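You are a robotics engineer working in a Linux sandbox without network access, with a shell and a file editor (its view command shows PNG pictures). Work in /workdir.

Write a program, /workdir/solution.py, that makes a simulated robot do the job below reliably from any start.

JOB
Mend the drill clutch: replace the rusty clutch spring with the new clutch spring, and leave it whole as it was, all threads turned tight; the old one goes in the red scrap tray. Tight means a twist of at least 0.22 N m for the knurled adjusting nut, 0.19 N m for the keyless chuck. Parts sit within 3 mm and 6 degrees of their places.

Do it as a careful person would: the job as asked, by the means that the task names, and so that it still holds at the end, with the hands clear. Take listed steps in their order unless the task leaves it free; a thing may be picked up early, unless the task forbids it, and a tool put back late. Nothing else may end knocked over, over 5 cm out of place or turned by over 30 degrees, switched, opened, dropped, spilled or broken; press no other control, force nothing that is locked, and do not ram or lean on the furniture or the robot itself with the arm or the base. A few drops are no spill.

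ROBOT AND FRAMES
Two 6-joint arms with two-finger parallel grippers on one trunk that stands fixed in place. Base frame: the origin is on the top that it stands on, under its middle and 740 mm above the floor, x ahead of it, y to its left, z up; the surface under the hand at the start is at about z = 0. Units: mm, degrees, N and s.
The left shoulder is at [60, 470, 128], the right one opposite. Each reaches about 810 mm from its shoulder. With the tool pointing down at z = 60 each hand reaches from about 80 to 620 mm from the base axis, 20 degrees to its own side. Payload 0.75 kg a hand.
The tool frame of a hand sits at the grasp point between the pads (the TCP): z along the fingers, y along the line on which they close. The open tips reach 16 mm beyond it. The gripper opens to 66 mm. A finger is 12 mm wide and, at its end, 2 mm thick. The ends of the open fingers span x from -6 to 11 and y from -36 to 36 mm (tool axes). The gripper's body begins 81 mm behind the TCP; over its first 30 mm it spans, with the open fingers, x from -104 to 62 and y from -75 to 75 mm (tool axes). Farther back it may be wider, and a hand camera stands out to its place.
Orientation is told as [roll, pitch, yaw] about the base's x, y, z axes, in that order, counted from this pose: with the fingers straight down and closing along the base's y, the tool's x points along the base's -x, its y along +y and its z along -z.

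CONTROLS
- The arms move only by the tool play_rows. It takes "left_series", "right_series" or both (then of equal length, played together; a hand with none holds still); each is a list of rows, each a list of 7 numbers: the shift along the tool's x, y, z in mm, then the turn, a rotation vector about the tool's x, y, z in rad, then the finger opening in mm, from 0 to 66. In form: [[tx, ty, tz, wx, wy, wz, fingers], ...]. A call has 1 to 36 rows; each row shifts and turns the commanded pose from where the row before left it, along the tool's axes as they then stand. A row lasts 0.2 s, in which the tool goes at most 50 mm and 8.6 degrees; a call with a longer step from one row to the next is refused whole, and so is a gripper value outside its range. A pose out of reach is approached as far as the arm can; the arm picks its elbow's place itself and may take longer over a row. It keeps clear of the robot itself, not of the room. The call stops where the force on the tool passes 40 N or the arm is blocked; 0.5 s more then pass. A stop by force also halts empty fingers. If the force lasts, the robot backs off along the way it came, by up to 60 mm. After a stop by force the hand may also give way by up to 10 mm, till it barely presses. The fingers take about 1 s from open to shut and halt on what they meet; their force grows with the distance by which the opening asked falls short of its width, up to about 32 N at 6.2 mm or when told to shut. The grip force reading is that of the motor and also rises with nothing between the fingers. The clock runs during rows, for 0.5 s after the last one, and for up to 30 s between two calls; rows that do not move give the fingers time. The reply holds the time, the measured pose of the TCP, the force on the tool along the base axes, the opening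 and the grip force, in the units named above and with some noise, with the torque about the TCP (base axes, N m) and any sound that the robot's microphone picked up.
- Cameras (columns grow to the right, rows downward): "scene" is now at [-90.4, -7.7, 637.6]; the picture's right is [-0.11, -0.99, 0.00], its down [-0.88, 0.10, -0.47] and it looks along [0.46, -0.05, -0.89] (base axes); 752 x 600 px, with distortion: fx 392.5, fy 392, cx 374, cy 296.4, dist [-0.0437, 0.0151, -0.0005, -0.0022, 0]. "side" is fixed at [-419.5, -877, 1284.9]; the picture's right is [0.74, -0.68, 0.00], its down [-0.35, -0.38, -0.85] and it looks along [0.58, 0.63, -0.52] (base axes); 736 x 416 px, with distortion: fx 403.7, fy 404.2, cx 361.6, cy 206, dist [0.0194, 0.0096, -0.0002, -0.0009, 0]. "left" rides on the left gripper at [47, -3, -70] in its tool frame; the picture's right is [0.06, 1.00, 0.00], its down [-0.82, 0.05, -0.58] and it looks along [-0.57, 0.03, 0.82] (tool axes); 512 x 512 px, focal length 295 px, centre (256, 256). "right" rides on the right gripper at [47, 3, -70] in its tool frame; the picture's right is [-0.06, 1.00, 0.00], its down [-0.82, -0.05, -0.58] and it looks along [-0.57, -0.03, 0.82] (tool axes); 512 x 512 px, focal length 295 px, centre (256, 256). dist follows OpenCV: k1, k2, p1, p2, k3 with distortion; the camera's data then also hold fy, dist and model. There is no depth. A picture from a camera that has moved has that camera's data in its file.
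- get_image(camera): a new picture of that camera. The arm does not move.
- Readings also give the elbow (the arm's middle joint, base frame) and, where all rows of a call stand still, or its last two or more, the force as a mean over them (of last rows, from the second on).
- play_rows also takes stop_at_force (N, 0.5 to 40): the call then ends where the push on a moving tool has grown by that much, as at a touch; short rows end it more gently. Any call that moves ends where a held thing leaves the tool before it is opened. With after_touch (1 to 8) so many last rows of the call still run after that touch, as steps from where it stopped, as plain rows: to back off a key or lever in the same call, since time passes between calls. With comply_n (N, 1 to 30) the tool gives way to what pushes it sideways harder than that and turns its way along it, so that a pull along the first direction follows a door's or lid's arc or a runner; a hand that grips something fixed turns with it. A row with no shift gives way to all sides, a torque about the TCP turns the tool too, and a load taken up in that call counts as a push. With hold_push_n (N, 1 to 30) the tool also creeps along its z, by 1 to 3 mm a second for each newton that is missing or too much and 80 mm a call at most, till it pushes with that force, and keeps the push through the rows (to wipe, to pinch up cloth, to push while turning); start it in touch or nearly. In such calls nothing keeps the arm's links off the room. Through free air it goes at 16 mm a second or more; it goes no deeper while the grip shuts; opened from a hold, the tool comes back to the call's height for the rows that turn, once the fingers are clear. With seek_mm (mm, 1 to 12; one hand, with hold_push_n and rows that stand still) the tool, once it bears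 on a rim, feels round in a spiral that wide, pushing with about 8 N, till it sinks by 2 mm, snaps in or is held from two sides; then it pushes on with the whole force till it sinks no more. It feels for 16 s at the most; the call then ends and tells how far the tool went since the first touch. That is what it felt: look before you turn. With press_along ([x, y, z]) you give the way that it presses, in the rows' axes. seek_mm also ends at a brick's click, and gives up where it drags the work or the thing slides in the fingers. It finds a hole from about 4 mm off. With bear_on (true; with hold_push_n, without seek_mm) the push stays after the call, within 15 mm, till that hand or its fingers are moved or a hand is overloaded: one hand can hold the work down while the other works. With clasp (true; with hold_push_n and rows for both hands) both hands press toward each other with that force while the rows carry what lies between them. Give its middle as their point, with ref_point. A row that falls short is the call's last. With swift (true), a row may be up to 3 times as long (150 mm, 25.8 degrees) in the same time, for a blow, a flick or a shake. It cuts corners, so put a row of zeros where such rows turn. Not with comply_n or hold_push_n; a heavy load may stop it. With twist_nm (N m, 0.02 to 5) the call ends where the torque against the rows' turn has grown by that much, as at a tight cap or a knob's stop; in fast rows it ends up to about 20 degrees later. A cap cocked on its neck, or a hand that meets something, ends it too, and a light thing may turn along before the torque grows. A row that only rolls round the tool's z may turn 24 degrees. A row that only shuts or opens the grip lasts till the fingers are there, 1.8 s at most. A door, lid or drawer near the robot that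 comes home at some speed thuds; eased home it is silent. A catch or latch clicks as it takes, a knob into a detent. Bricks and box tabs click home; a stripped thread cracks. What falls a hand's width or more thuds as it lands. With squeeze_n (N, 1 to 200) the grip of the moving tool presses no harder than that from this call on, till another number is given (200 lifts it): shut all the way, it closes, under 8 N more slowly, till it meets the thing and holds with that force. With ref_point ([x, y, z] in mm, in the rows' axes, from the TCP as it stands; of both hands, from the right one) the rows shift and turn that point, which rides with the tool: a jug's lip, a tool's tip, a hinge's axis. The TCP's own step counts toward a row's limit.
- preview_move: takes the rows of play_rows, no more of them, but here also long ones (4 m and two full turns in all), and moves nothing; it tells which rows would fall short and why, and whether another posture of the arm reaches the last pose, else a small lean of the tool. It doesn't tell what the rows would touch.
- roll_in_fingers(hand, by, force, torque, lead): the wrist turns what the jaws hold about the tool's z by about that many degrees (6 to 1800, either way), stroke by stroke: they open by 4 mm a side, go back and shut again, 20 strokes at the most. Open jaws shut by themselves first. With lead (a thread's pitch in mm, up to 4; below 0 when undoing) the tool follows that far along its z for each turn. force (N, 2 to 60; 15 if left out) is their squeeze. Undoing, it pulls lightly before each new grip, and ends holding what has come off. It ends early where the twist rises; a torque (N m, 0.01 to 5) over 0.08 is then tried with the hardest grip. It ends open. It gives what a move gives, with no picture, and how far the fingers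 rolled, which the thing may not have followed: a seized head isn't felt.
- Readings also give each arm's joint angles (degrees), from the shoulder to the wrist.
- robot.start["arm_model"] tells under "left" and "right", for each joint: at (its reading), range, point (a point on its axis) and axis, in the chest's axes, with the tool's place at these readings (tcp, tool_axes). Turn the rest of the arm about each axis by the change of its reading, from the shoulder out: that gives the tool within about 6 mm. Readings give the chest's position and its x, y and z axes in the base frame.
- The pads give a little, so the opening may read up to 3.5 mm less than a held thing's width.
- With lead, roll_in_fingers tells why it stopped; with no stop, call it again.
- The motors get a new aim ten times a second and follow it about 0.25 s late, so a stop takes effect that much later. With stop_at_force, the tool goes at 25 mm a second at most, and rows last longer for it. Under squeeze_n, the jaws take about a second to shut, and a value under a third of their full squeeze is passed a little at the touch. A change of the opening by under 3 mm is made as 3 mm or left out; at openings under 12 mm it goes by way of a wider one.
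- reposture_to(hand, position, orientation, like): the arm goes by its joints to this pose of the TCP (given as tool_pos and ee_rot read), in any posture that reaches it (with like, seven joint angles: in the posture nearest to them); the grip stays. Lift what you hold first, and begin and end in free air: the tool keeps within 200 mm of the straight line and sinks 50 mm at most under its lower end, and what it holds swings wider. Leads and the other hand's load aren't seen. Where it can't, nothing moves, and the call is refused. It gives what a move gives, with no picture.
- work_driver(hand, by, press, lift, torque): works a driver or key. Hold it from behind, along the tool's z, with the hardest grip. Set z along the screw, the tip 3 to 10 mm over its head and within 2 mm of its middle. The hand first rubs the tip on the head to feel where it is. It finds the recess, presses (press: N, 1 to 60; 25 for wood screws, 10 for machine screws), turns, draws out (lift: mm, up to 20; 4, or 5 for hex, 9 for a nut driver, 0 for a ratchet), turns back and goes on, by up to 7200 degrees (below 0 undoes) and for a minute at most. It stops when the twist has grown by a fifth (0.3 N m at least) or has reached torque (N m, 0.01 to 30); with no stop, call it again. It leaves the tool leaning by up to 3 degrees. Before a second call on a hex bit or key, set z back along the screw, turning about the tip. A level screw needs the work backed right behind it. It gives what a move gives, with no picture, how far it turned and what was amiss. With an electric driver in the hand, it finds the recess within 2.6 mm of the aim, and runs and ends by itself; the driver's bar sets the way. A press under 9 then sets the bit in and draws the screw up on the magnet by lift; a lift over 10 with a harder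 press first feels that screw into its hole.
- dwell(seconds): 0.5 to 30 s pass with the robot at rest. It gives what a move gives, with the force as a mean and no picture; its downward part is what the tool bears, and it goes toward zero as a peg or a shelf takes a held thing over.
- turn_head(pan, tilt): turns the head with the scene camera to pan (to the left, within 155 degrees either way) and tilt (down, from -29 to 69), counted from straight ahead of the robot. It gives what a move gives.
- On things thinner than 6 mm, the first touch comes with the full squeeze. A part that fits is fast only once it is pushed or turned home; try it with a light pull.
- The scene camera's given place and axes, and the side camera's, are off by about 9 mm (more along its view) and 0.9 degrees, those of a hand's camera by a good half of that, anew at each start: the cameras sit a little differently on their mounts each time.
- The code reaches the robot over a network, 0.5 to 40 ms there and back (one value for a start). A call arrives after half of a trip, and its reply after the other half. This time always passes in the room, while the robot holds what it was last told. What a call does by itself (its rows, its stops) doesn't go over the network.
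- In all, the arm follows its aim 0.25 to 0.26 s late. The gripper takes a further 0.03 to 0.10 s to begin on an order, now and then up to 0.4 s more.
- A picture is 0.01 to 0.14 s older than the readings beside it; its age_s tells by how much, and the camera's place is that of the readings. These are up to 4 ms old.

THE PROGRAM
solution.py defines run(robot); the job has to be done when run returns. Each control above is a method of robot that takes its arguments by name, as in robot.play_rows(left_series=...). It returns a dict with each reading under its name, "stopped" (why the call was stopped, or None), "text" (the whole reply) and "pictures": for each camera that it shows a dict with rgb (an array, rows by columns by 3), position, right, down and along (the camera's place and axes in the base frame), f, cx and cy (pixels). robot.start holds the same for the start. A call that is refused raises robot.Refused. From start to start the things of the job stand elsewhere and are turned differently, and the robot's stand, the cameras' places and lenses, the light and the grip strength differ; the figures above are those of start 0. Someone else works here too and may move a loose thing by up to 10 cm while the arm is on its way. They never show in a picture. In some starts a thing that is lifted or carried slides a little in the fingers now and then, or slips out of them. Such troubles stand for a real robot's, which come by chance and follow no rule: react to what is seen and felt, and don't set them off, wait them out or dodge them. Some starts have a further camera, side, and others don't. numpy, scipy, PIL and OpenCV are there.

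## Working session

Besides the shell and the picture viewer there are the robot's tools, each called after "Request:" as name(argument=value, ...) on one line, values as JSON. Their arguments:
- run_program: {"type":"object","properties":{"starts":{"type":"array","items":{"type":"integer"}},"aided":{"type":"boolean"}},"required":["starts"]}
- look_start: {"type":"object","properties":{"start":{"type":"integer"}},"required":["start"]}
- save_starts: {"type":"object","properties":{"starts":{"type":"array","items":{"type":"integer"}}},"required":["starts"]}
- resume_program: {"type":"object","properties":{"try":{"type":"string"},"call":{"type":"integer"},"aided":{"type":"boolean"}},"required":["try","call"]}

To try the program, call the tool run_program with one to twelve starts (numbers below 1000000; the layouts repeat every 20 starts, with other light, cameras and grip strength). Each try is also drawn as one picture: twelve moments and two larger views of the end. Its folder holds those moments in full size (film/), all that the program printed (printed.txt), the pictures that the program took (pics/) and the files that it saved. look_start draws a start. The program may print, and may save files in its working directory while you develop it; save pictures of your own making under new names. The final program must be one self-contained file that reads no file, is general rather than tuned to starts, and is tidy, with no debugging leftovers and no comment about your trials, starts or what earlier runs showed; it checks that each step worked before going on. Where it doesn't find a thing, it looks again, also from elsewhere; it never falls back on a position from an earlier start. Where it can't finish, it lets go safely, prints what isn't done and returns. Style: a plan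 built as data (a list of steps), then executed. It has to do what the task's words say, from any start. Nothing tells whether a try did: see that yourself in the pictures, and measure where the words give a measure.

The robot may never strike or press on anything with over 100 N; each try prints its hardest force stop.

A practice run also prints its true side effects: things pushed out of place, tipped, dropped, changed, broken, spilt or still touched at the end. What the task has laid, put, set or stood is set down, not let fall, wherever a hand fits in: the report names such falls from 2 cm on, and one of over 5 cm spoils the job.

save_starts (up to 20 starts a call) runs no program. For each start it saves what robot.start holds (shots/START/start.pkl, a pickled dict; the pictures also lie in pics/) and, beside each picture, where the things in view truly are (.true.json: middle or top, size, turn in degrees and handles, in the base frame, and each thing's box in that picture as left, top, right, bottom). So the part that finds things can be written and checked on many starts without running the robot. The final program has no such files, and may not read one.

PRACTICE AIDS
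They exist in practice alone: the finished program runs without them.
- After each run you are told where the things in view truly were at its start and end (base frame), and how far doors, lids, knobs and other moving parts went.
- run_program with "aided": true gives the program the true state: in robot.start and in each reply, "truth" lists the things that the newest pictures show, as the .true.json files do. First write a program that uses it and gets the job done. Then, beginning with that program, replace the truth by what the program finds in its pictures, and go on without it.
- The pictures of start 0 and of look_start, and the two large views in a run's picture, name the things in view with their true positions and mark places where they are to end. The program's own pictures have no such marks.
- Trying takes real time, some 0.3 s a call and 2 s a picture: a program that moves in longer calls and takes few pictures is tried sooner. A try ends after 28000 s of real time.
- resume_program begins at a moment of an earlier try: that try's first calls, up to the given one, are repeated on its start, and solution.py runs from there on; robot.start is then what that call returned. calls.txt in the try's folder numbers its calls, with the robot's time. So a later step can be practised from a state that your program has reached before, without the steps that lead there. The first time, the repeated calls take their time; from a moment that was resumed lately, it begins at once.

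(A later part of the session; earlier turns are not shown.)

```bash
cd /workdir; cat src/d_arm.py
```

```text
# ---------------------------------------------------------------- the arms

MOVING_JOINTS = [0, 1, 3, 4, 5, 6]
FINGERTIPS = np.array([0.0, 0.0, 16.0])
STRETCH = 598.0  # the longest useful distance from shoulder to wrist
ROLL_LIMIT = 172.0
WIDE_OPEN = 66.0
STIFFNESS = np.array([3000, 3700, 3500, 3000, 4000, np.inf])  # N mm per degree

# The arm model's unknowns: joint offsets, the shoulder's place and lean, the camera's mount.
MODEL_SPREAD = np.r_[6, 2, 2, 5, 2, 3, 40, 40, 4, np.radians([0.6, 0.6, 0.3]),
                     4, 4, 4, np.radians([0.6] * 3)]


class Arm:
    """One arm: its true pose as calibrated from pictures, and moves that allow for its play."""

    def __init__(self, cell, side):
        start, sign = cell.robot.start, 1 if side == 'left' else -1
        model = start['arm_model'][side]
        chest = from_axes(start['chest axes'], start['chest position'])
        self.cell, self.side = cell, side
        self.pivots = apply(chest, np.array(model['point'])[MOVING_JOINTS])
        axes = np.array(model['axis'])[MOVING_JOINTS] @ chest[:3, :3].T
        self.signs = np.r_[np.sign(axes[0, 2]), 1, 1, 1, 1, np.sign(axes[5, 2])]
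        self.axes = axes * (self.signs / np.linalg.norm(axes, axis=1))[:, None]
        self.zero = self.signs * np.take(model['at'], MOVING_JOINTS)
        self.zero_tool = chest @ from_axes(model['tool_axes'], model['tcp'])
        self.shoulder = self.pivots[1]
        self.hand_length = np.linalg.norm(self.zero_tool[:3, 3] - self.pivots[4])
        self.design_mount = shift(47.2, -2.9 * sign, -70.2) @ turn('xyz', [-35.1, 0, 90 - 3.45 * sign])
        self.model = np.zeros(18)
        self.drill_fixes, self.finger_fixes = [], []
        self.read(start)
        self.goal, self.aim, self.in_step = self.joints, self.joints, False
        self.sag = np.zeros(6)
        self.opening = self.width
        self.part = self.hold = None  # what is in the fingers, and its pose in the tool frame
        self.spin = 0.0  # how far that part is turned against the tool

    # Kinematics

    def forward(self, joints):
        """The nominal tool pose, and its Jacobian in the tool's axes per degree."""
        rots = Rotation.from_rotvec(self.axes * np.radians(joints - self.zero)[:, None]).as_matrix()
        link, axes, pivots = np.eye(4), [], []
        for rot, axis, pivot in zip(rots, self.axes, self.pivots):
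            axes.append(link[:3, :3] @ axis)
            pivots.append(apply(link, pivot))
            link = link @ pose(rot, pivot - rot @ pivot)
        tool = link @ self.zero_tool
        rates = np.cross(axes, tool[:3, 3] - pivots) @ tool[:3, :3], axes @ tool[:3, :3]
        return tool, np.radians(np.hstack(rates).T)

    def backward(self, target, seed):
        joints, scale = np.array(seed, float), np.repeat([1, 200], 3)
        for _ in range(40):
            tool, jacobian = self.forward(joints)
            jacobian *= scale[:, None]
            change = np.linalg.solve(jacobian.T @ jacobian + 1e-3 * np.eye(6),
                                     jacobian.T @ (scale * step_between(tool, target)))
            joints += change * min(1, 12 / (np.abs(change).max() + 1e-9))
            if np.abs(change).max() < 1e-3:
                break
        return joints

    @property
    def stand(self):
        return shift(*self.shoulder) @ motion(self.model[6:12]) @ shift(*-self.shoulder)

    @property
    def mount(self):
        return self.design_mount @ motion(self.model[12:])

    def tool_at(self, joints):
        return self.stand @ self.forward(joints + self.model[:6])[0]

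    @property
    def tool(self):
        return self.tool_at(self.joints)

    @property
    def point(self):
        """What is steered, in the tool frame: the foot of a held part, else the fingertips."""
        return FINGERTIPS if self.part is None else self.hold[:3, 3]

    def azimuth(self, position):
        return bearing(position - apply(self.stand, self.shoulder))

    def reaches(self, target):
        wrist = apply(inverse(self.stand) @ target, [0, 0, -self.hand_length])
        return np.linalg.norm(wrist - self.shoulder) < STRETCH

    def upright(self, position, roll=0.0):
        """An upright frame at a position that faces away from the shoulder, but for the roll."""
        return shift(*position) @ turn('z', self.azimuth(position) + roll)

    def hand_pose(self, tips, roll=0.0, lean=0.0, pad=3.0):
        """The tool pose with the fingertips at a place, so far along their pads."""
        return (self.upright(tips, roll) @ turn('y', -lean) @ pose(FINGERS_DOWN)
                @ shift(*-FINGERTIPS) @ shift(x=-pad))

    def carry_pose(self, foot, roll=0.0):
        """The tool pose that holds the part upright with its foot at a place."""
        return self.upright(foot, roll) @ inverse(self.hold)

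    def lean_for(self, tips):
        """The least outward lean with which the fingertips reach a place."""
        return next((lean for lean in range(45) if self.reaches(self.hand_pose(tips, 0, lean))), 90)

    def joints_for(self, target):
        """The joint readings for a tool pose, which leans outward if it is out of reach."""
        point = apply(target, self.point)
        azimuth = self.azimuth(point)
        pivot = shift(*point) @ turn('z', azimuth)
        for lean in np.arange(0, 60, 0.5):
            leaning = pivot @ turn('y', -lean) @ inverse(pivot) @ target
            if self.reaches(leaning):
                seed = [azimuth, 0, 80, 0, 85, wrap(heading(target) - azimuth)]
                return self.backward(inverse(self.stand) @ leaning, seed) - self.model[:6]
        raise Failure(f'the {self.side} arm does not reach {point.round()}')

    # Calibration

    def calibrate(self):
        """Fit the arm's model to all camera fixes, trusting those from like postures most."""
        def weights(fix, mm, degrees):
            floor = np.diag(np.repeat([mm, np.radians(degrees)], 3) ** -2.0)
            return floor - floor @ np.linalg.solve(fix.information + floor, floor)

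        for _ in range(3):
            terms, mount, stand = [], self.mount, self.stand
            for fix in self.finger_fixes:
                terms.append((np.eye(6, 18, 12), step_between(mount, fix.camera),
                              weights(fix, 0.3, 0.2)))
            for joints, fix in self.drill_fixes:
                tool, rates = self.forward(joints + self.model[:6])
                camera = stand @ tool @ mount
                unlike = np.linalg.norm((joints - self.joints) * [1, 1, 0.7, 1, 0.7, 0.15])
                jacobian = np.c_[adjoint(inverse(mount)) @ rates,
                                 adjoint(inverse(camera) @ shift(*self.shoulder)), np.eye(6)]
                terms.append((jacobian, step_between(camera, fix.camera),
                              weights(fix, 0.3 + 0.015 * unlike, 0.07 + 0.003 * unlike)))
            normal, pull = np.diag(MODEL_SPREAD ** -2), -self.model / MODEL_SPREAD ** 2
            for jacobian, miss, weight in terms:
                weight = weight / np.sqrt(1 + miss @ weight @ miss / 12)
                normal += jacobian.T @ weight @ jacobian
                pull += jacobian.T @ weight @ miss
            self.model += np.linalg.solve(normal, pull)

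    def look(self):
        """Take a picture, and learn from the fingers and the drill in it."""
        picture = self.cell.picture(self.side)
        if self.part is None and len(self.finger_fixes) < 6:
            self.learn_fingers(picture)
        view = inverse(self.mount)
        picture.blockers = [(FINGER_BODY, view @ np.diag([1, side, 1, 1]) @ shift(y=self.width / 2))
                            for side in (1, -1)]
        if self.part is not None:
            picture.blockers.append((self.part.body, view @ self.hold))
        picture.pose = self.tool @ self.mount
        picture.mask(picture.blockers)
        if self.cell.drill is not None:
            self.learn_drill(picture, self.cell.drill)
        picture.pose = self.tool @ self.mount
        del picture.blockers[2:]
        if self.drill_fixes:
            picture.mask([(solid, inverse(picture.pose) @ self.cell.drill) for solid in DRILL])
            self.cell.learn_bench(picture)
        return picture

    def learn_fingers(self, picture):
        def curves(_):
            return finger_curves(self.width)

        if self.finger_fixes:
            fix = fit_camera(picture, curves, self.mount, (8, 5, 3), (4, 0.01))
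        else:
            fix = fit_camera(picture, curves, self.mount, (40, 28, 18, 10, 5, 3), (4, 0.01))
        note('finger fix', fix.support) #DEV
        if fix.support > 45:
            self.finger_fixes.append(fix)
            self.calibrate()

    def learn_drill(self, picture, drill):
        if self.drill_fixes:
            fix = fit_camera(picture, lambda camera: drill_curves(picture, camera),
                             inverse(drill) @ picture.pose,
                             (16, 10, 6, 4, 3) if len(self.drill_fixes) < 4 else (7, 4, 3))
        else:
            fix = sight_drill(picture, places_near(drill[:3, 3], 72, 12),
                              heading(drill) + np.arange(-16, 17, 8))
        note('drill', fix.support, fix.expected, lambda: fixerr(self, drill @ fix.camera, picture)) #DEV
        if fix.support > max(40, 0.55 * fix.expected):
            fix.camera = drill @ fix.camera
            self.drill_fixes.append((self.joints, fix))
            self.calibrate()

    # Readings and commands

    def read(self, reply):
        told = turn('xyz', reply[self.side + '_ee_rot']) @ pose(FINGERS_DOWN)
        told[:3, 3] = reply[self.side + '_tool_pos']
        angles = np.take(reply[self.side + '_joint angles'], MOVING_JOINTS)
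        self.joints = self.backward(told, self.signs * angles)
        self.width = reply[self.side + '_width']
        self.twist = reply[self.side + '_torque'][2]

    def send(self, rows, **options):
        """Play rows; returns why they were stopped, or None."""
        for first in range(0, len(rows), 36):
            series = np.array(rows[first:first + 36], float).tolist()
            reply = self.cell.call('play_rows', **{self.side + '_series': series}, **options)
            if reply['stopped'] or 'short by' in reply['text']:
                self.goal, self.aim, self.in_step = self.joints, self.joints, False
                return reply['stopped'] or 'out of reach'
        return None

    def get_in_step(self):
        """Rows build on the commanded pose, which a stop leaves unknown: set it outright."""
        if not self.in_step:
            self.aim = self.aim_for(self.joints, self.joints)
            tool = self.forward(self.aim)[0]
            angles = Rotation.from_matrix(tool[:3, :3] @ FINGERS_DOWN).as_euler('xyz', degrees=True)
            self.cell.call('reposture_to', hand=self.side, position=tool[:3, 3].tolist(),
                           orientation=angles.tolist(),
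                           like=np.insert(self.signs * self.aim, 2, 0).tolist())
            self.in_step = True

    def aim_for(self, goal, now, push=0.0):
        """The command that brings the sagging, sticking joints to a goal and then pushes down."""
        tool, jacobian = self.forward(goal)
        far = (np.linalg.norm((tool[:3, 3] - self.shoulder)[:2]) - 400) / 100
        droop = np.array([0, -0.88 - 0.25 * far, -0.49 - 0.06 * far, 0, 0.04, 0])
        play = np.array([0.19, 0.74 + 0.19 * far, 0.47, 0.2, 0.25, 0.2])
        lead = play * np.clip((goal - now) / [0.05, 0.1, 0.15, 0.08, 0.3, 0.1], -1, 1)
        load = np.degrees(jacobian[:3].T @ (-push * tool[2, :3])) / STIFFNESS
        aim = goal + droop + self.sag + lead + load
        aim[5] = np.clip(aim[5], -ROLL_LIMIT, ROLL_LIMIT)
        return aim

    def rows_to(self, aim):
        """The rows from the present command to a new one."""
        first, last = self.forward(self.aim)[0], self.forward(aim)[0]
        count = int(max(np.linalg.norm(last[:3, 3] - first[:3, 3]) / 45,
                        np.abs(aim - self.aim)[3:].sum() / 8,
                        np.degrees(np.linalg.norm(step_between(first, last)[3:])) / 8)) + 1
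        tools = [self.forward(joints)[0] for joints in np.linspace(self.aim, aim, count + 1)]
        self.aim = aim
        return [[*step_between(*pair), self.opening] for pair in zip(tools, tools[1:])]

    def between(self, first, second, share):
        """The joints on the way between two postures, with the tool going round the shoulder."""
        x, y, z = np.transpose([self.forward(joints)[0][:3, 3] - self.shoulder
                                for joints in (first, second)])
        radius, angle, height = np.array([np.hypot(x, y), np.unwrap(np.arctan2(y, x)), z]) @ [
            1 - share, share]
        joints = first + (second - first) * share
        tool = self.forward(joints)[0]
        tool[:3, 3] = self.shoulder + [radius * np.cos(angle), radius * np.sin(angle), height]
        return self.backward(tool, joints)

    def move(self, *targets, pace=30.0, push=0.0):
        """Go through tool poses at a pace in mm a row."""
        self.get_in_step()
        rows, now = [], self.joints
        for target in targets:
            begin, self.goal = now, self.joints_for(target)
            way = self.forward(self.goal)[0][:3, 3] - self.forward(begin)[0][:3, 3]
            count = int(np.linalg.norm(way) / pace) + 1
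            for share in np.arange(1, count + 1) / count:
                joints = self.between(begin, self.goal, share)
                rows += self.rows_to(self.aim_for(joints, now, push))
                now = joints
        rows += [[0] * 6 + [self.opening]] * (len(rows) > 2)
        stop = self.send(rows)
        note('move', self.side, len(rows), apply(self.tool, self.point), 'miss', self.miss(target), self.goal - self.joints, stop) #DEV
        if stop:
            raise Mishap(f'the {self.side} arm was stopped: {stop}')

    def miss(self, target):
        return apply(self.tool, self.point) - apply(target, self.point)

    def settle(self, target, within=0.7, height=1.2, tries=4):
        """Correct the pose in free air till the steered point is on its target."""
        for _ in range(tries):
            miss = self.miss(target)
            askew = np.abs(self.joints_for(target) - self.joints)[3:].max()
            if np.hypot(*miss[:2]) < within and abs(miss[2]) < height and askew < 1.5:
                break
            self.move(target)
            self.learn_sag(0.35)

    def learn_sag(self, gain):
        self.sag[:5] = np.clip(self.sag + gain * (self.goal - self.joints), -0.6, 0.6)[:5]

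    def roll_to(self, angle, rise=0.0, push=0.0, **options):
        """Turn the wrist joint, anticlockwise from above as it grows; returns why it stopped."""
        self.get_in_step()
        rows = self.rows_to(self.aim_for(self.goal, self.goal, push))
        degrees = angle - self.aim[5]
        count = int(abs(degrees) / 21) + 1
        rows += [[0, 0, -rise / count, 0, 0, -np.radians(degrees / count), self.opening]] * count
        rolled = np.r_[self.goal[:5], angle], np.r_[self.aim[:5], angle]
        self.goal, self.aim = (self.backward(self.forward(joints)[0] @ shift(z=-rise), joints)
                               for joints in rolled)
        stop = self.send(rows, **options)
        note('roll', self.side, angle, round(self.joints[5], 1), apply(self.tool, self.point), self.goal - self.joints, 'w', self.width, 'T', self.twist, stop) #DEV
        return stop

    def relax(self):
        """Stop pressing on anything, without moving."""
        self.get_in_step()
        self.goal = self.joints
        self.send(self.rows_to(self.aim_for(self.goal, self.goal)))

    def fingers(self, opening, **options):
        self.opening = opening
        self.send([[0] * 6 + [opening]], **options)
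        note('fingers', opening, self.width, apply(self.tool, FINGERTIPS)) #DEV


def sight_drill(picture, places, yaws):
    """Search for the drill by its colours, then fix the camera in the drill's frame."""
    _, rough = search(picture, DRILL_MARKS, places, yaws)
    return fit_camera_widely(picture, lambda camera: drill_curves(picture, camera),
                             inverse(rough) @ picture.pose, 0.03)
```

```bash
cd /workdir; cat src/e_cell.py
```

```text
# ---------------------------------------------------------------- the workplace

BENCH = grid(np.arange(-250, 751, 10), np.arange(-750, 751, 10), [0])
UNKNOWN_HEIGHT = 200.0
VIEW_HEIGHT = 290.0
LOOSE_THING_RANGE = 130.0
TRAY_YAWS = range(0, 180, 15)


class Cell:
    """The robot, and what it has found out about the things around it."""

    def __init__(self, robot):
        self.robot = robot
        self.arms = [Arm(self, side) for side in ('left', 'right')]
        self.worker = self.active = None
        self.drill = None
        self.places = {}  # the pose of each tray, and of each part that is not in a hand
        self.bare = np.zeros(len(BENCH), bool)
        self.heard = ''

    def call(self, name, **arguments):
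        try:
            reply = getattr(self.robot, name)(**arguments)
        except self.robot.Refused as refusal:
            raise Mishap(f'{name} was refused: {refusal}') from None
        if name != 'get_image':
            for arm in self.arms:
                arm.read(reply)
        self.heard += ''.join(line for line in reply['text'].splitlines() if 'heard' in line)
        return reply

    def picture(self, camera):
        return Picture(self.call('get_image', camera=camera)['pictures'][camera])

    # What is where

    def position(self, thing):
        return self.places[thing][:3, 3]

    def axis(self, z):
        return apply(self.drill, z * UP)

    def on_spindle(self, thing):
        return thing in self.places and self.position(thing)[2] > 100

    def holder(self, part):
        return next((arm for arm in self.arms if arm.part is part), None)

    @property
    def top(self):
        return max([SPINDLE_TOP] + [self.position(part)[2] + part.height
                                    for part in self.places if self.on_spindle(part)])

    def learn_bench(self, picture):
        self.bare |= picture.share('green', BENCH[:, None]) > 0.8

    def obstacles(self, ignored=()):
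        """Points on all that may stand on the bench: the known things, and what was not seen."""
        heights = np.where(self.bare, -1.0, UNKNOWN_HEIGHT)
        solids = [(solid, self.drill) for solid in DRILL]
        solids += [(thing.body, place) for thing, place in self.places.items()]
        for solid, place in solids:
            heights[solid.covers(apply(inverse(place), BENCH), 25)] = -1
        for solid, place in solids:
            if not any(solid is thing.body for thing in ignored):
                under = solid.covers(apply(inverse(place), BENCH), 4)
                heights[under] = np.maximum(heights[under], apply(place, solid.vertices)[:, 2].max())
        return cKDTree(np.vstack([BENCH[heights > z] + z * UP for z in range(0, 200, 15)]))

    def best_grip(self, arm, spots, lean=0.0, ignored=(), costs=0.0):
        """The spot for the fingertips, and the roll, that leave the open hand most room."""
        rolls = np.arange(-90, 91, 15)
        hands = np.array([[apply(arm.hand_pose(spot, roll, lean), OPEN_HAND) for roll in rolls]
                          for spot in spots])
        room = self.obstacles(ignored).query(hands, distance_upper_bound=35)[0].min(2)
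        merit = np.minimum(room, 35) - 0.05 * np.abs(rolls) - np.reshape(costs, (-1, 1))
        spot, roll = np.unravel_index(merit.argmax(), merit.shape)
        note('best grip', spots[spot], rolls[roll], room[spot, roll]) #DEV
        return spots[spot], rolls[roll]

    def parking_spot(self, arm, part):
        """A free place near the drill for a part's foot, and the roll to set it down with."""
        spots = BENCH[self.bare & (BENCH[:, :2] % 20 == 10).all(1)]
        radius = apart(spots, apply(arm.stand, arm.shoulder))
        spots = spots[(radius > 195) & (radius < 450)]
        for thing in self.places:
            spots = spots[apart(spots, self.position(thing)) > (110 if isinstance(thing, Tray) else 75)]
        if not len(spots):
            raise Failure(f'no room was seen for the {part.name}')
        room = np.minimum(self.obstacles().query(spots)[0], 90)
        tips, roll = self.best_grip(arm, spots + part.tips * UP,
                                    costs=0.03 * apart(spots, self.axis(0)) - 0.15 * room)
        return at_height(tips, 0), roll

    def carrier(self, *places):
        """The arm that reaches these places with the least lean, and that lean."""
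        arm = min(self.arms, key=lambda arm: (max(map(arm.lean_for, places)),
                                              apart(places[0], arm.shoulder)))
        return arm, max(map(arm.lean_for, places))

    # Getting about

    def use(self, arm):
        """Clear the way for an arm, and calibrate it on the drill if that is yet to be done."""
        for other in self.arms:
            if other is not arm:
                self.rest(other)
        if len(arm.drill_fixes) < 3:
            self.calibrate(arm)

    def rest(self, arm):
        home = at_height(arm.shoulder, 310) + [240, 0, 0]
        if np.linalg.norm(apply(arm.tool, FINGERTIPS) - home) > 40:
            self.travel(arm, arm.hand_pose(home))

    def calibrate(self, arm):
        """Look at the drill, and at the bench on both sides of it, from several postures."""
        stations = ((220, 0, 0), (200, 35, 0), (200, -35, 0), (330, 0, 30), (400, 0, -30),
                    (300, 20, -20), (300, -20, 20), (280, 0, 0), (380, 0, 0))
        for count, (radius, swing, roll) in enumerate(stations, 1):
            tips = arm.shoulder + apply(turn('z', arm.azimuth(self.axis(0)) + swing), [radius, 0, 0])
            self.travel(arm, arm.hand_pose(at_height(tips, VIEW_HEIGHT), roll))
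            picture = arm.look()
            if len(arm.drill_fixes) > 1 and not swing:
                for tray in SCRAP_TRAY, SPARES_TRAY:
                    self.spot_tray(picture, tray)
            if count >= 5 and len(arm.drill_fixes) >= 3 and arm.finger_fixes:
                return
        raise Failure(f'the {arm.side} hand camera did not make out the drill')

    def travel(self, arm, target):
        """Go to a tool pose at a height that clears the drill, unless it is a short hop."""
        here, there = apply(arm.tool, arm.point), apply(target, arm.point)
        level = max(here[2], there[2])
        if apart(here, there) > 25:
            level = max(level, self.top + 15)
        way = [shift(z=level - here[2]) @ arm.tool] * int(level > here[2] + 8)
        way += [shift(z=level - there[2]) @ target] * int(level > there[2] + 8)
        arm.move(*way, target)

    # Looking for things

    def overviews(self):
        """Pictures of the whole bench: those at hand first, then new ones from other places."""
        fixed = [name for name in ('scene', 'side') if name in self.robot.start['pictures']]
        for name in fixed:
            yield Picture(self.robot.start['pictures'][name])
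        if 'head pan, tilt' in self.robot.start:
            for pan in 35, -35, 0:
                self.call('turn_head', pan=pan, tilt=58)
                yield self.picture('scene')
        for arm in self.arms:
            self.travel(arm, arm.hand_pose(at_height(arm.shoulder * [1, 0.6, 1], 310) + [150, 0, 0]))
            yield arm.look()
            self.rest(arm)

    def views(self, arm, near):
        """Hand pictures of the bench: of a place first, then around it ever farther out."""
        shoulder = apply(arm.stand, arm.shoulder)
        first = (60, 0) if arm.part is None else (-25, 0)
        for short, swing in first, (130, 0), (60, 20), (60, -20), (160, 40), (160, -40), (-60, 0):
            radius = np.clip(apart(near, shoulder) - short, 170, 540)
            tips = shoulder + apply(turn('z', arm.azimuth(near) + swing), [radius, 0, 0])
            tips[2] = self.top + 20 if (short, swing) == first else VIEW_HEIGHT
            self.travel(arm, arm.hand_pose(tips))
            yield arm.look()

    def spot_tray(self, picture, tray, reach=LOOSE_THING_RANGE):
        """Look for a tray near its last place, and note where it is if it is seen."""
        places = places_near(self.position(tray), reach, 10)
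        score, place = fit_tray(picture, tray, search(picture, tray.marks, places, TRAY_YAWS)[1])
        note('tray', tray.name, round(score, 2), place[:2, 3], wrap(heading(place))) #DEV
        if score > 0.8:
            self.places[tray] = place
        return score > 0.8

    def floor(self, picture, part, position):
        """The height of what a loose part stands on, told by the colour around it."""
        ring = at_height(position, 0) + circle(part.radius + 8, 0)
        return 0.0 if picture.share('green', ring) > picture.share('coloured', ring) / 2 else TRAY_FLOOR

    def match(self, picture, part, position, slack):
        """The quality of the best match of an upright part near a position, and where it is."""
        quality, found = fit_part(picture, part, inverse(picture.pose) @ shift(*position), slack)
        note('match', part.name, round(quality, 2), position, apply(picture.pose, found[:3, 3]), lambda: show(picture, part, found)) #DEV
        return quality, apply(picture.pose, found[:3, 3])

    def spot_part(self, picture, part, near, reach):
        """Look for a part that stands on the bench or in a tray, and note its place if so."""
        places = places_near(at_height(near, 2), reach, 3)
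        for other in self.places:
            if isinstance(other, Part) and other is not part:
                places = places[apart(places, self.position(other)) > other.radius + 10]
        for _ in range(3):
            score, place = search(picture, part.marks, places)
            note('spot', part.name, round(score, 2), place[:3, 3]) #DEV
            if score < 0.65:
                break
            position = at_height(place[:3, 3], self.floor(picture, part, place[:3, 3]))
            quality, position = self.match(picture, part, position, (10, 10, 0, 0))
            if quality > GOOD_MATCH:
                self.move_record(part, position)
                return True
            places = places[apart(places, place[:3, 3]) > 15]
        return False

    def move_record(self, part, position):
        self.places[part] = pose(self.places.get(part, np.eye(4))[:3, :3], position)

    def find(self, arm, part):
        """Find a loose part again, from as many places as it takes."""
        near = self.position(part)
        for count, picture in enumerate(self.views(arm, near)):
            if self.spot_part(picture, part, near, LOOSE_THING_RANGE if count < 2 else 330):
                for tray in SCRAP_TRAY, SPARES_TRAY:
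                    self.spot_tray(picture, tray)
                return
        raise Failure(f'the {part.name} was not found')
```

```bash
cd /workdir; cat src/f_job.py; cat dev/harness.py dev/build.py dev/ed.py dev/n.sh
```

```text
# ---------------------------------------------------------------- handling

STROKE_END = 160.0
TURNING_PAD = 1.0
WRIST_FRICTION = 0.12  # N m that a twist reading may owe to the wrist itself
CLEAR_OF_SPINDLE = SPINDLE_TOP + 8


def close_on(arm, part):
    arm.fingers(0, squeeze_n=part.squeeze)
    if not grips(arm, part):
        raise Mishap(f'the fingers missed the {part.name}')


def grips(arm, part):
    return -4.5 < arm.width - 2 * part.radius < 2


def open_for(arm, part):
    arm.fingers(min(WIDE_OPEN, 2 * part.radius + 20))


def take_hold(cell, arm, part):
    """Note that the part between the shut fingers now goes with the hand."""
    place = cell.places.pop(part)
    arm.spin = heading(place) - heading(arm.tool)
    arm.part, arm.hold = part, inverse(arm.tool) @ place @ turn('z', -arm.spin)
    lean = np.degrees(np.arctan2(-arm.hold[0, 2], -arm.hold[2, 2]))
    arm.hold = shift(arm.hold[0, 3], 0, arm.hold[2, 3]) @ turn('y', lean) @ pose(FINGERS_DOWN)


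def let_go(cell, arm):
    part = arm.part
    cell.places[part] = shift(*apply(arm.tool, arm.point)) @ turn('z', heading(arm.tool) + arm.spin)
    arm.part = None
    open_for(arm, part)


def check_hold(arm):
    """See how the part sits in the fingers, since it may have slid; returns the picture."""
    part = arm.part
    if not grips(arm, part):
        raise Mishap(f'the {part.name} slipped out')
    picture = arm.look()
    for slack in (4, 0.6, 4, 4), (10, 0.6, 14, 16):
        quality, found = fit_part(picture, part, inverse(arm.mount) @ arm.hold, slack)
        change = step_between(arm.hold, arm.mount @ found)
        note('hold', part.name, round(quality, 2), (arm.mount @ found)[:3, 3], 'change', change[:3], np.degrees(change[4]), lambda: show(picture, part, found)) #DEV
        if quality > GOOD_MATCH and np.abs(change[:3]).max() < slack[0] - 1:
            break
    if quality < GOOD_MATCH:
        raise Mishap(f'the {part.name} is not seen upright in the fingers')
    arm.hold = arm.mount @ found
    arm.hold[1, 3] = 0
    return picture


def reach_down(cell, arm, part, lean=0.0, pad=3.0):
    """Put the open fingers around a part on the spindle."""
    foot = cell.position(part)
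    open_for(arm, part)
    if apart(apply(arm.tool, FINGERTIPS), foot) > 8:
        cell.travel(arm, arm.hand_pose(cell.axis(cell.top + 14), 0, lean, pad))
        arm.look()
        arm.settle(arm.hand_pose(cell.axis(cell.top + 14), 0, lean, pad), 1.5, 5)
    grip = arm.hand_pose(cell.axis(foot[2] + part.tips), 0, lean, pad)
    arm.move(grip, pace=12)
    quality, seen = cell.match(arm.look(), part, cell.axis(foot[2]), (2, 2, 8, 0))
    if quality < GOOD_MATCH:
        raise Mishap(f'the {part.name} is not seen on the spindle')
    if abs(seen[2] - foot[2]) > 3:
        cell.move_record(part, cell.axis(seen[2]))
    arm.settle(arm.hand_pose(cell.axis(cell.position(part)[2] + part.tips), 0, lean, pad))


def lift_off(cell, arm):
    """Draw the held part up the spindle till it is clear."""
    roll = heading(arm.tool) - arm.azimuth(cell.axis(0))
    arm.move(arm.carry_pose(cell.axis(CLEAR_OF_SPINDLE + 4), roll), pace=8)
    if apply(arm.tool, arm.point)[2] < SPINDLE_TOP:
        raise Mishap(f'the {arm.part.name} does not come off')


def take_off(cell, part, destination):
    arm, lean = cell.carrier(cell.axis(CLEAR_OF_SPINDLE + part.tips), *destination)
    cell.use(arm)
    reach_down(cell, arm, part, lean)
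    close_on(arm, part)
    take_hold(cell, arm, part)
    lift_off(cell, arm)
    return arm


def pick_up(cell, part, destination):
    """Pick a loose part up, checking its place all the way down."""
    arm, _ = cell.carrier(cell.position(part), *destination)
    cell.use(arm)
    arm.fingers(WIDE_OPEN)
    cell.find(arm, part)
    if cell.carrier(cell.position(part), *destination)[0] is not arm and arm.lean_for(cell.position(part)):
        raise Mishap(f'the {part.name} lies nearer the other arm')
    lean = max(map(arm.lean_for, (cell.position(part), *destination)))
    _, roll = cell.best_grip(arm, [cell.position(part) + part.tips * UP], lean,
                             (part, SCRAP_TRAY, SPARES_TRAY))

    def around(z):
        return arm.hand_pose(cell.position(part) + z * UP, roll, lean)

    def has_moved(slack):
        quality, seen = cell.match(arm.look(), part, cell.position(part), slack)
        if quality < GOOD_MATCH:
            raise Mishap(f'the {part.name} is no longer where it was')
        moved = apart(seen, cell.position(part)) > 2.5
        cell.move_record(part, seen)
        return moved

    cell.travel(arm, around(part.height + 25))
    has_moved((14, 14, 0, 0))
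    open_for(arm, part)
    for _ in range(3):
        arm.settle(around(part.height + 10), 1.5, 5)
        if not has_moved((10, 10, 0, 0)):
            break
    arm.move(around(part.tips + 2), pace=10)
    has_moved((6, 6, 2, 0))
    arm.settle(around(part.tips), 1.0)
    close_on(arm, part)
    take_hold(cell, arm, part)
    arm.move(shift(z=25) @ arm.tool, pace=10)
    check_hold(arm)
    return arm


def fetch(cell, part, *destination):
    """The arm that holds a part, after taking it from wherever it is."""
    take = take_off if cell.on_spindle(part) else pick_up
    return cell.holder(part) or take(cell, part, destination)


def set_down(cell, arm, foot, roll):
    """Lower the held part till it stands, let go and come up."""
    part = arm.part
    arm.move(arm.carry_pose(foot + 8 * UP, roll), pace=12)
    for push in 2, 5:
        arm.move(arm.carry_pose(foot - UP, roll), pace=4, push=push)
        if apply(arm.tool, arm.point)[2] < foot[2] + 2:
            break
    if not grips(arm, part) or apply(arm.tool, arm.point)[2] > foot[2] + 8:
        raise Mishap(f'the {part.name} did not come down to its place')
    arm.relax()
    let_go(cell, arm)
    cell.move_record(part, at_height(cell.position(part), foot[2]))
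    arm.move(shift(z=part.height + 20) @ arm.tool, pace=15)
    quality, seen = cell.match(arm.look(), part, cell.position(part), (8, 8, 0, 0))
    if quality < GOOD_MATCH:
        raise Mishap(f'the {part.name} does not stand where it was put')
    cell.move_record(part, seen)


def regrip(cell, arm, part, angle):
    """Turn the open hand back around a part on the spindle, and grip it again."""
    open_for(arm, part)
    tips = cell.axis(cell.position(part)[2] + part.tips)
    arm.goal = arm.joints_for(arm.hand_pose(tips, arm.joints[5] + arm.model[5], pad=0))
    if arm.roll_to(angle):
        raise Mishap(f'the open hand met something at the {part.name}')
    arm.learn_sag(0.5)
    arm.settle(arm.hand_pose(tips, angle + arm.model[5], pad=TURNING_PAD), 1.2, 2.0, 2)
    close_on(arm, part)


def turns_from_seat(cell, part):
    return (cell.position(part)[2] - part.seat) / part.pitch


def turn_part(cell, arm, part, degrees, **options):
    """Turn a gripped part off (above 0) or on, following its thread; returns why it stopped."""
    begin, foot = arm.joints[5], cell.position(part)[2]

    def foot_after(angle):
        return np.clip(foot + part.pitch * angle / 360, part.seat, part.entered)

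    stop = arm.roll_to(arm.goal[5] + degrees, foot_after(degrees) - foot, **options)
    cell.move_record(part, cell.axis(foot_after(arm.joints[5] - begin)))
    if not grips(arm, part):
        raise Mishap(f'the fingers slid off the {part.name}')
    return stop


def tighten(cell, arm, part):
    """Turn on in small steps till the twist is well above tight, or the wrist is at its end."""
    firm = 0
    while arm.goal[5] > -STROKE_END - 6 and firm < 4:
        if turn_part(cell, arm, part, -5 if arm.twist < 0.2 else -1.5, push=2):
            return False
        firm += arm.twist > part.tight + WRIST_FRICTION
        if arm.twist > part.tight + 2 * WRIST_FRICTION:
            return True
    return firm >= 4


# ---------------------------------------------------------------- the steps

def survey(cell):
    """Find the drill and the trays."""
    for picture in cell.overviews():
        if cell.drill is None:
            near_robot = BENCH[(BENCH[:, 0] > 0) & (apart(BENCH, 0) < 560)]
            score, drill = search(picture, DRILL_MARKS, near_robot, range(0, 360, 12))
            note('drill seen', score, drill[:3, 3], heading(drill)) #DEV
            if score > 0.6:
                _, cell.drill = search(picture, DRILL_MARKS, places_near(drill[:3, 3], 12, 3),
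                                       heading(drill) + np.arange(-9, 10, 3))
        for tray in SCRAP_TRAY, SPARES_TRAY:
            score, place = search(picture, tray.marks, BENCH, TRAY_YAWS)
            note('tray seen', tray.name, score, place[:2, 3]) #DEV
            if score > 0.86:
                cell.places.setdefault(tray, place)
        if cell.drill is not None and len(cell.places) == 2:
            break
    else:
        raise Failure('the drill and both trays were not found')
    for part in OLD_SPRING, NUT, COLLAR, CHUCK:
        cell.places[part] = cell.drill @ shift(z=part.seat)
    cell.move_record(NEW_SPRING, at_height(cell.position(SPARES_TRAY), TRAY_FLOOR))
    cell.worker = min(cell.arms, key=lambda arm: apart(arm.shoulder, cell.axis(0)))


def unscrew(cell, part):
    """Undo a threaded part till a light pull lifts it, and draw it off."""
    arm = cell.worker
    if not cell.on_spindle(part):
        return
    cell.use(arm)
    reach_down(cell, arm, part, pad=TURNING_PAD)
    for _ in range(int(part.turns) + 5):
        regrip(cell, arm, part, -STROKE_END)
        if turn_part(cell, arm, part, STROKE_END - arm.goal[5]):
            raise Mishap(f'the {part.name} does not turn')
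        if turns_from_seat(cell, part) > part.turns - 0.1:
            gripped = arm.tool
            arm.move(shift(z=9) @ gripped, pace=4)
            if arm.tool[2, 3] > gripped[2, 3] + 4 and grips(arm, part):
                cell.places[part] = arm.tool @ inverse(gripped) @ cell.places[part]
                take_hold(cell, arm, part)
                lift_off(cell, arm)
                return
            arm.relax()
    raise Failure(f'the {part.name} does not come off')


def park(cell, part):
    """Stand a part on a free place of the bench."""
    arm = fetch(cell, part)
    spot, roll = cell.parking_spot(arm, part)
    cell.travel(arm, arm.carry_pose(spot + 45 * UP, roll))
    check_hold(arm)
    set_down(cell, arm, spot, roll)


def scrap(cell, part):
    """Lay a part in the middle of the scrap tray."""
    arm = fetch(cell, part, cell.position(SCRAP_TRAY))
    check_hold(arm)
    if not any(cell.spot_tray(picture, SCRAP_TRAY, LOOSE_THING_RANGE * (1 + count // 2))
               for count, picture in enumerate(cell.views(arm, cell.position(SCRAP_TRAY)))):
        raise Failure('the scrap tray was not found')
    middle = at_height(cell.position(SCRAP_TRAY), TRAY_FLOOR)
    _, roll = cell.best_grip(arm, [middle + part.tips * UP], tilt(arm.hold), (SCRAP_TRAY,))
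    for height in 70, 35:
        cell.travel(arm, arm.carry_pose(middle + height * UP, roll))
        score, place = fit_tray(check_hold(arm), SCRAP_TRAY, cell.places[SCRAP_TRAY])
        note('tray close', score, place[:2, 3], wrap(heading(place))) #DEV
        if score < 0.65 or apart(place[:3, 3], middle) > 15:
            raise Mishap('the scrap tray is no longer where it was')
        middle = at_height(place[:3, 3], TRAY_FLOOR)
    set_down(cell, arm, middle, roll)


def put_on(cell, part):
    """Lower a part onto the spindle, and leave it lying loose there."""
    arm = fetch(cell, part, cell.axis(CLEAR_OF_SPINDLE + part.tips))
    above = cell.axis(CLEAR_OF_SPINDLE)
    roll = wrap(heading(cell.drill) - arm.spin - arm.azimuth(above)) if part is COLLAR else 0
    cell.travel(arm, arm.carry_pose(above + 6 * UP, roll))
    check_hold(arm)
    arm.settle(arm.carry_pose(above, roll))
    check_hold(arm)
    arm.settle(arm.carry_pose(above, roll))
    for push in 2, 5:
        arm.move(arm.carry_pose(cell.axis(part.entered - 1), roll), pace=5, push=push)
        if apply(arm.tool, arm.point)[2] < part.entered + 2:
            break
    else:
        raise Mishap(f'the {part.name} does not go down the spindle')
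    arm.relax()
    let_go(cell, arm)
    cell.move_record(part, cell.axis(part.entered))
    quality, seen = cell.match(arm.look(), part, cell.axis(part.entered), (2, 2, 8, 0))
    if quality < GOOD_MATCH or seen[2] > part.entered + 3:
        raise Mishap(f'the {part.name} does not lie in its place on the spindle')


def screw_on(cell, part):
    """Run a threaded part down to its seat, and tighten it."""
    arm = cell.worker
    cell.use(arm)
    reach_down(cell, arm, part, pad=TURNING_PAD)
    for _ in range(int(part.turns) + 5):
        regrip(cell, arm, part, STROKE_END)
        free_run = min(arm.goal[5] + STROKE_END, 360 * turns_from_seat(cell, part) - 45)
        if free_run > 10 and turn_part(cell, arm, part, -free_run, push=2, twist_nm=0.35):
            cell.move_record(part, cell.axis(part.seat))
        elif turns_from_seat(cell, part) < 0.2 and tighten(cell, arm, part):
            break
    else:
        raise Mishap(f'the {part.name} turns without getting tight')
    open_for(arm, part)
    cell.move_record(part, cell.axis(part.seat))
    arm.roll_to(0)
    quality, seen = cell.match(arm.look(), part, cell.axis(part.seat), (1.5, 1.5, 10, 0))
    if quality < GOOD_MATCH or abs(seen[2] - part.seat) > 3:
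        raise Failure(f'the {part.name} is tight but not on its seat')


def snap_on(cell, part):
    """Press a part that lies loose on its seat till it snaps home."""
    arm = cell.worker
    cell.use(arm)
    reach_down(cell, arm, part)
    cell.heard = ''
    close_on(arm, part)
    gripped = arm.tool
    for push in range(12, 40, 4):
        arm.move(gripped, push=push)
        if 'snap' in cell.heard:
            break
    arm.relax()
    open_for(arm, part)
    if 'snap' not in cell.heard:
        raise Mishap(f'the {part.name} did not snap home')
    cell.move_record(part, cell.axis(part.seat))


def withdraw(cell):
    for arm in cell.arms:
        cell.rest(arm)


PLAN = [
    ('find the drill and the trays', survey),
    ('unscrew the chuck', unscrew, CHUCK),
    ('set the chuck aside', park, CHUCK),
    ('pull the collar off and set it aside', park, COLLAR),
    ('unscrew the adjusting nut', unscrew, NUT),
    ('set the nut aside', park, NUT),
    ('put the rusty spring in the scrap tray', scrap, OLD_SPRING),
    ('put the new spring on', put_on, NEW_SPRING),
    ('put the nut on', put_on, NUT),
    ('screw the nut tight', screw_on, NUT),
    ('put the collar on', put_on, COLLAR),
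    ('press the collar home', snap_on, COLLAR),
    ('put the chuck on', put_on, CHUCK),
    ('screw the chuck tight', screw_on, CHUCK),
    ('clear the hands', withdraw),
]
ATTEMPTS = 4


def recover(cell):
    """After a mishap, give up a part that has slipped out, and free the hands."""
    for arm in cell.arms:
        if arm.part is not None and not grips(arm, arm.part):
            part = arm.part
            let_go(cell, arm)
            cell.move_record(part, at_height(cell.position(part), 0))
        if arm.part is None and arm.opening < WIDE_OPEN:
            arm.fingers(WIDE_OPEN)


def perform(cell, step, *arguments):
    for _ in range(ATTEMPTS):
        try:
            return step(cell, *arguments)
        except Mishap as mishap:
            print(f'Setback: {mishap}.')
            note('MISHAP', mishap) #DEV
            recover(cell)
    raise Failure('it went wrong again and again')


def run(robot):
    cell = Cell(robot)
    for index, (title, *step) in enumerate(PLAN):
        note('=====', title) #DEV
        try:
            perform(cell, *step)
        except Failure as failure:
            print(f'Could not {title}: {failure}.')
            print('Not done: ' + '; '.join(entry[0] for entry in PLAN[index:]) + '.')
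            return
    print('The new spring is in, the drill is whole and tight, and the old spring is scrapped.')


# ---- dev harness
import pickle, time, traceback
np.set_printoptions(precision=1, suppress=True, linewidth=220)
_N = []; _LOG = []; _ST = {'clock': 0, 'pic': -1}; _SHOW = []
def note(*a):
    out = []
    for x in a:
        if callable(x): x = x()
        if x is None: continue
        out.append('%.2f' % x if isinstance(x, float) else str(x))
    _N.append('%6.1f c%-3d p%-3d ' % (_ST['clock'], len(_LOG), _ST['pic']) + ' '.join(out))
def fixerr(arm, camera, picture):
    here = inverse(arm.mount)
    d = apply(camera @ here, arm.point) - apply(picture.pose @ here, arm.point)
    return 'err %s %.2fdeg' % (d, np.degrees(np.linalg.norm(step_between(picture.pose, camera)[3:])))
def show(picture, part, found):
    _SHOW.append((_ST['pic'], part.name, found, picture.pose))
_POSES = {}; _look = Arm.look
def _look2(self):
    p = _look(self); c = self.cell; _ST['cell'] = c
    _POSES[_ST['pic']] = dict(pose=p.pose, side=self.side, mount=self.mount, width=self.width, drill=c.drill, part=self.part and self.part.name, hold=self.hold, places={t.name: v for t, v in c.places.items()}, call=len(_LOG))
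    return p
Arm.look = _look2
class _Proxy:
    def __init__(s, r): s._r = r; s.start = r.start; s.Refused = r.Refused
    def __getattr__(s, name):
        def f(**k):
            o = getattr(s._r, name)(**k)
            _LOG.append((name, k, o)); _ST['clock'] = o.get('clock', _ST['clock'])
            if name == 'get_image': _ST['pic'] += 1
            x = [l for l in o['text'].split('\n') if l and not l.startswith(('left_', 'right_', 'chest', 'clock', 'head', 'left joints', 'right joints', 'stops so far'))]
            if x and name != 'get_image': note('TEXT', x)
            for t in o.get('truth', []):
                if any(w in t['name'] for w in ('chuck', 'collar', 'nut', 'spring')) and _ST.get(t['name']) != (t.get('centre'), t.get('tilt')):
                    _ST[t['name']] = (t.get('centre'), t.get('tilt')); note('    TRUTH', t['name'], t.get('centre'), t.get('foot_top_z'), 'tilt', t.get('tilt'), 'yaw', t.get('yaw'))
            return o
        return f
_run = run
def run(robot):
    t = time.process_time()
    try: _run(_Proxy(robot))
    except Exception: print(traceback.format_exc()[-1200:])
    finally:
        open('notes.txt', 'w').write('\n'.join(_N) + '\n')
        for n, k, o in _LOG:
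            for d in o.get('pictures', {}).values(): d['rgb'] = cv2.imencode('.png', np.ascontiguousarray(d['rgb']))[1]
        pickle.dump((robot.start, _LOG, _SHOW, _POSES, _ST['cell'].bare if 'cell' in _ST else None), open('log.pkl', 'wb'))
        print('clock', _ST['clock'], 'calls', len(_LOG), 'pics', _ST['pic'] + 1, 'cpu %.0f' % (time.process_time() - t))
import sys,glob
s=''.join(open(f).read().rstrip('\n')+'\n\n\n' for f in sorted(glob.glob('/workdir/src/[a-f]_*.py'))).rstrip('\n')+'\n'
if 'final' in sys.argv: s=''.join(l for l in s.splitlines(True) if not l.rstrip().endswith('#DEV'))
else:
    s+=open('/workdir/dev/harness.py').read()
    for a in sys.argv[1:]: s+=open(a).read()
compile(s,'s','exec'); open('/workdir/solution.py','w').write(s); print(len(s.splitlines()),'lines')
def sub(f,a,b):
    f='/workdir/src/'+f; s=open(f).read(); assert s.count(a)==1,(f,a,s.count(a)); open(f,'w').write(s.replace(a,b))
def span(f,a,b,new):
    f='/workdir/src/'+f; s=open(f).read(); assert s.count(a)==1,(f,a,s.count(a)); i=s.index(a); j=s.index(b,i+1) if b else len(s); open(f,'w').write(s[:i]+new+s[j:])
A,B,C,D,E,F='a_geom.py b_models.py c_vision.py d_arm.py e_cell.py f_job.py'.split()
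#!/bin/bash
# n.sh run from to [exclude-regex]
awk -v a=${2:-0} -v b=${3:-99999} '$1>=a && $1<=b' /workdir/runs/$1/notes.txt | grep -v "joints allow.*\]\"\]$" | grep -v -E "${4:-XXXX}" | sed -E 's/ +/ /g; s/\[ /[/g; s/ \]/]/g; s/"(left|right) joints allow[^"]*",? ?//' | cut -c1-${W:-170}
```

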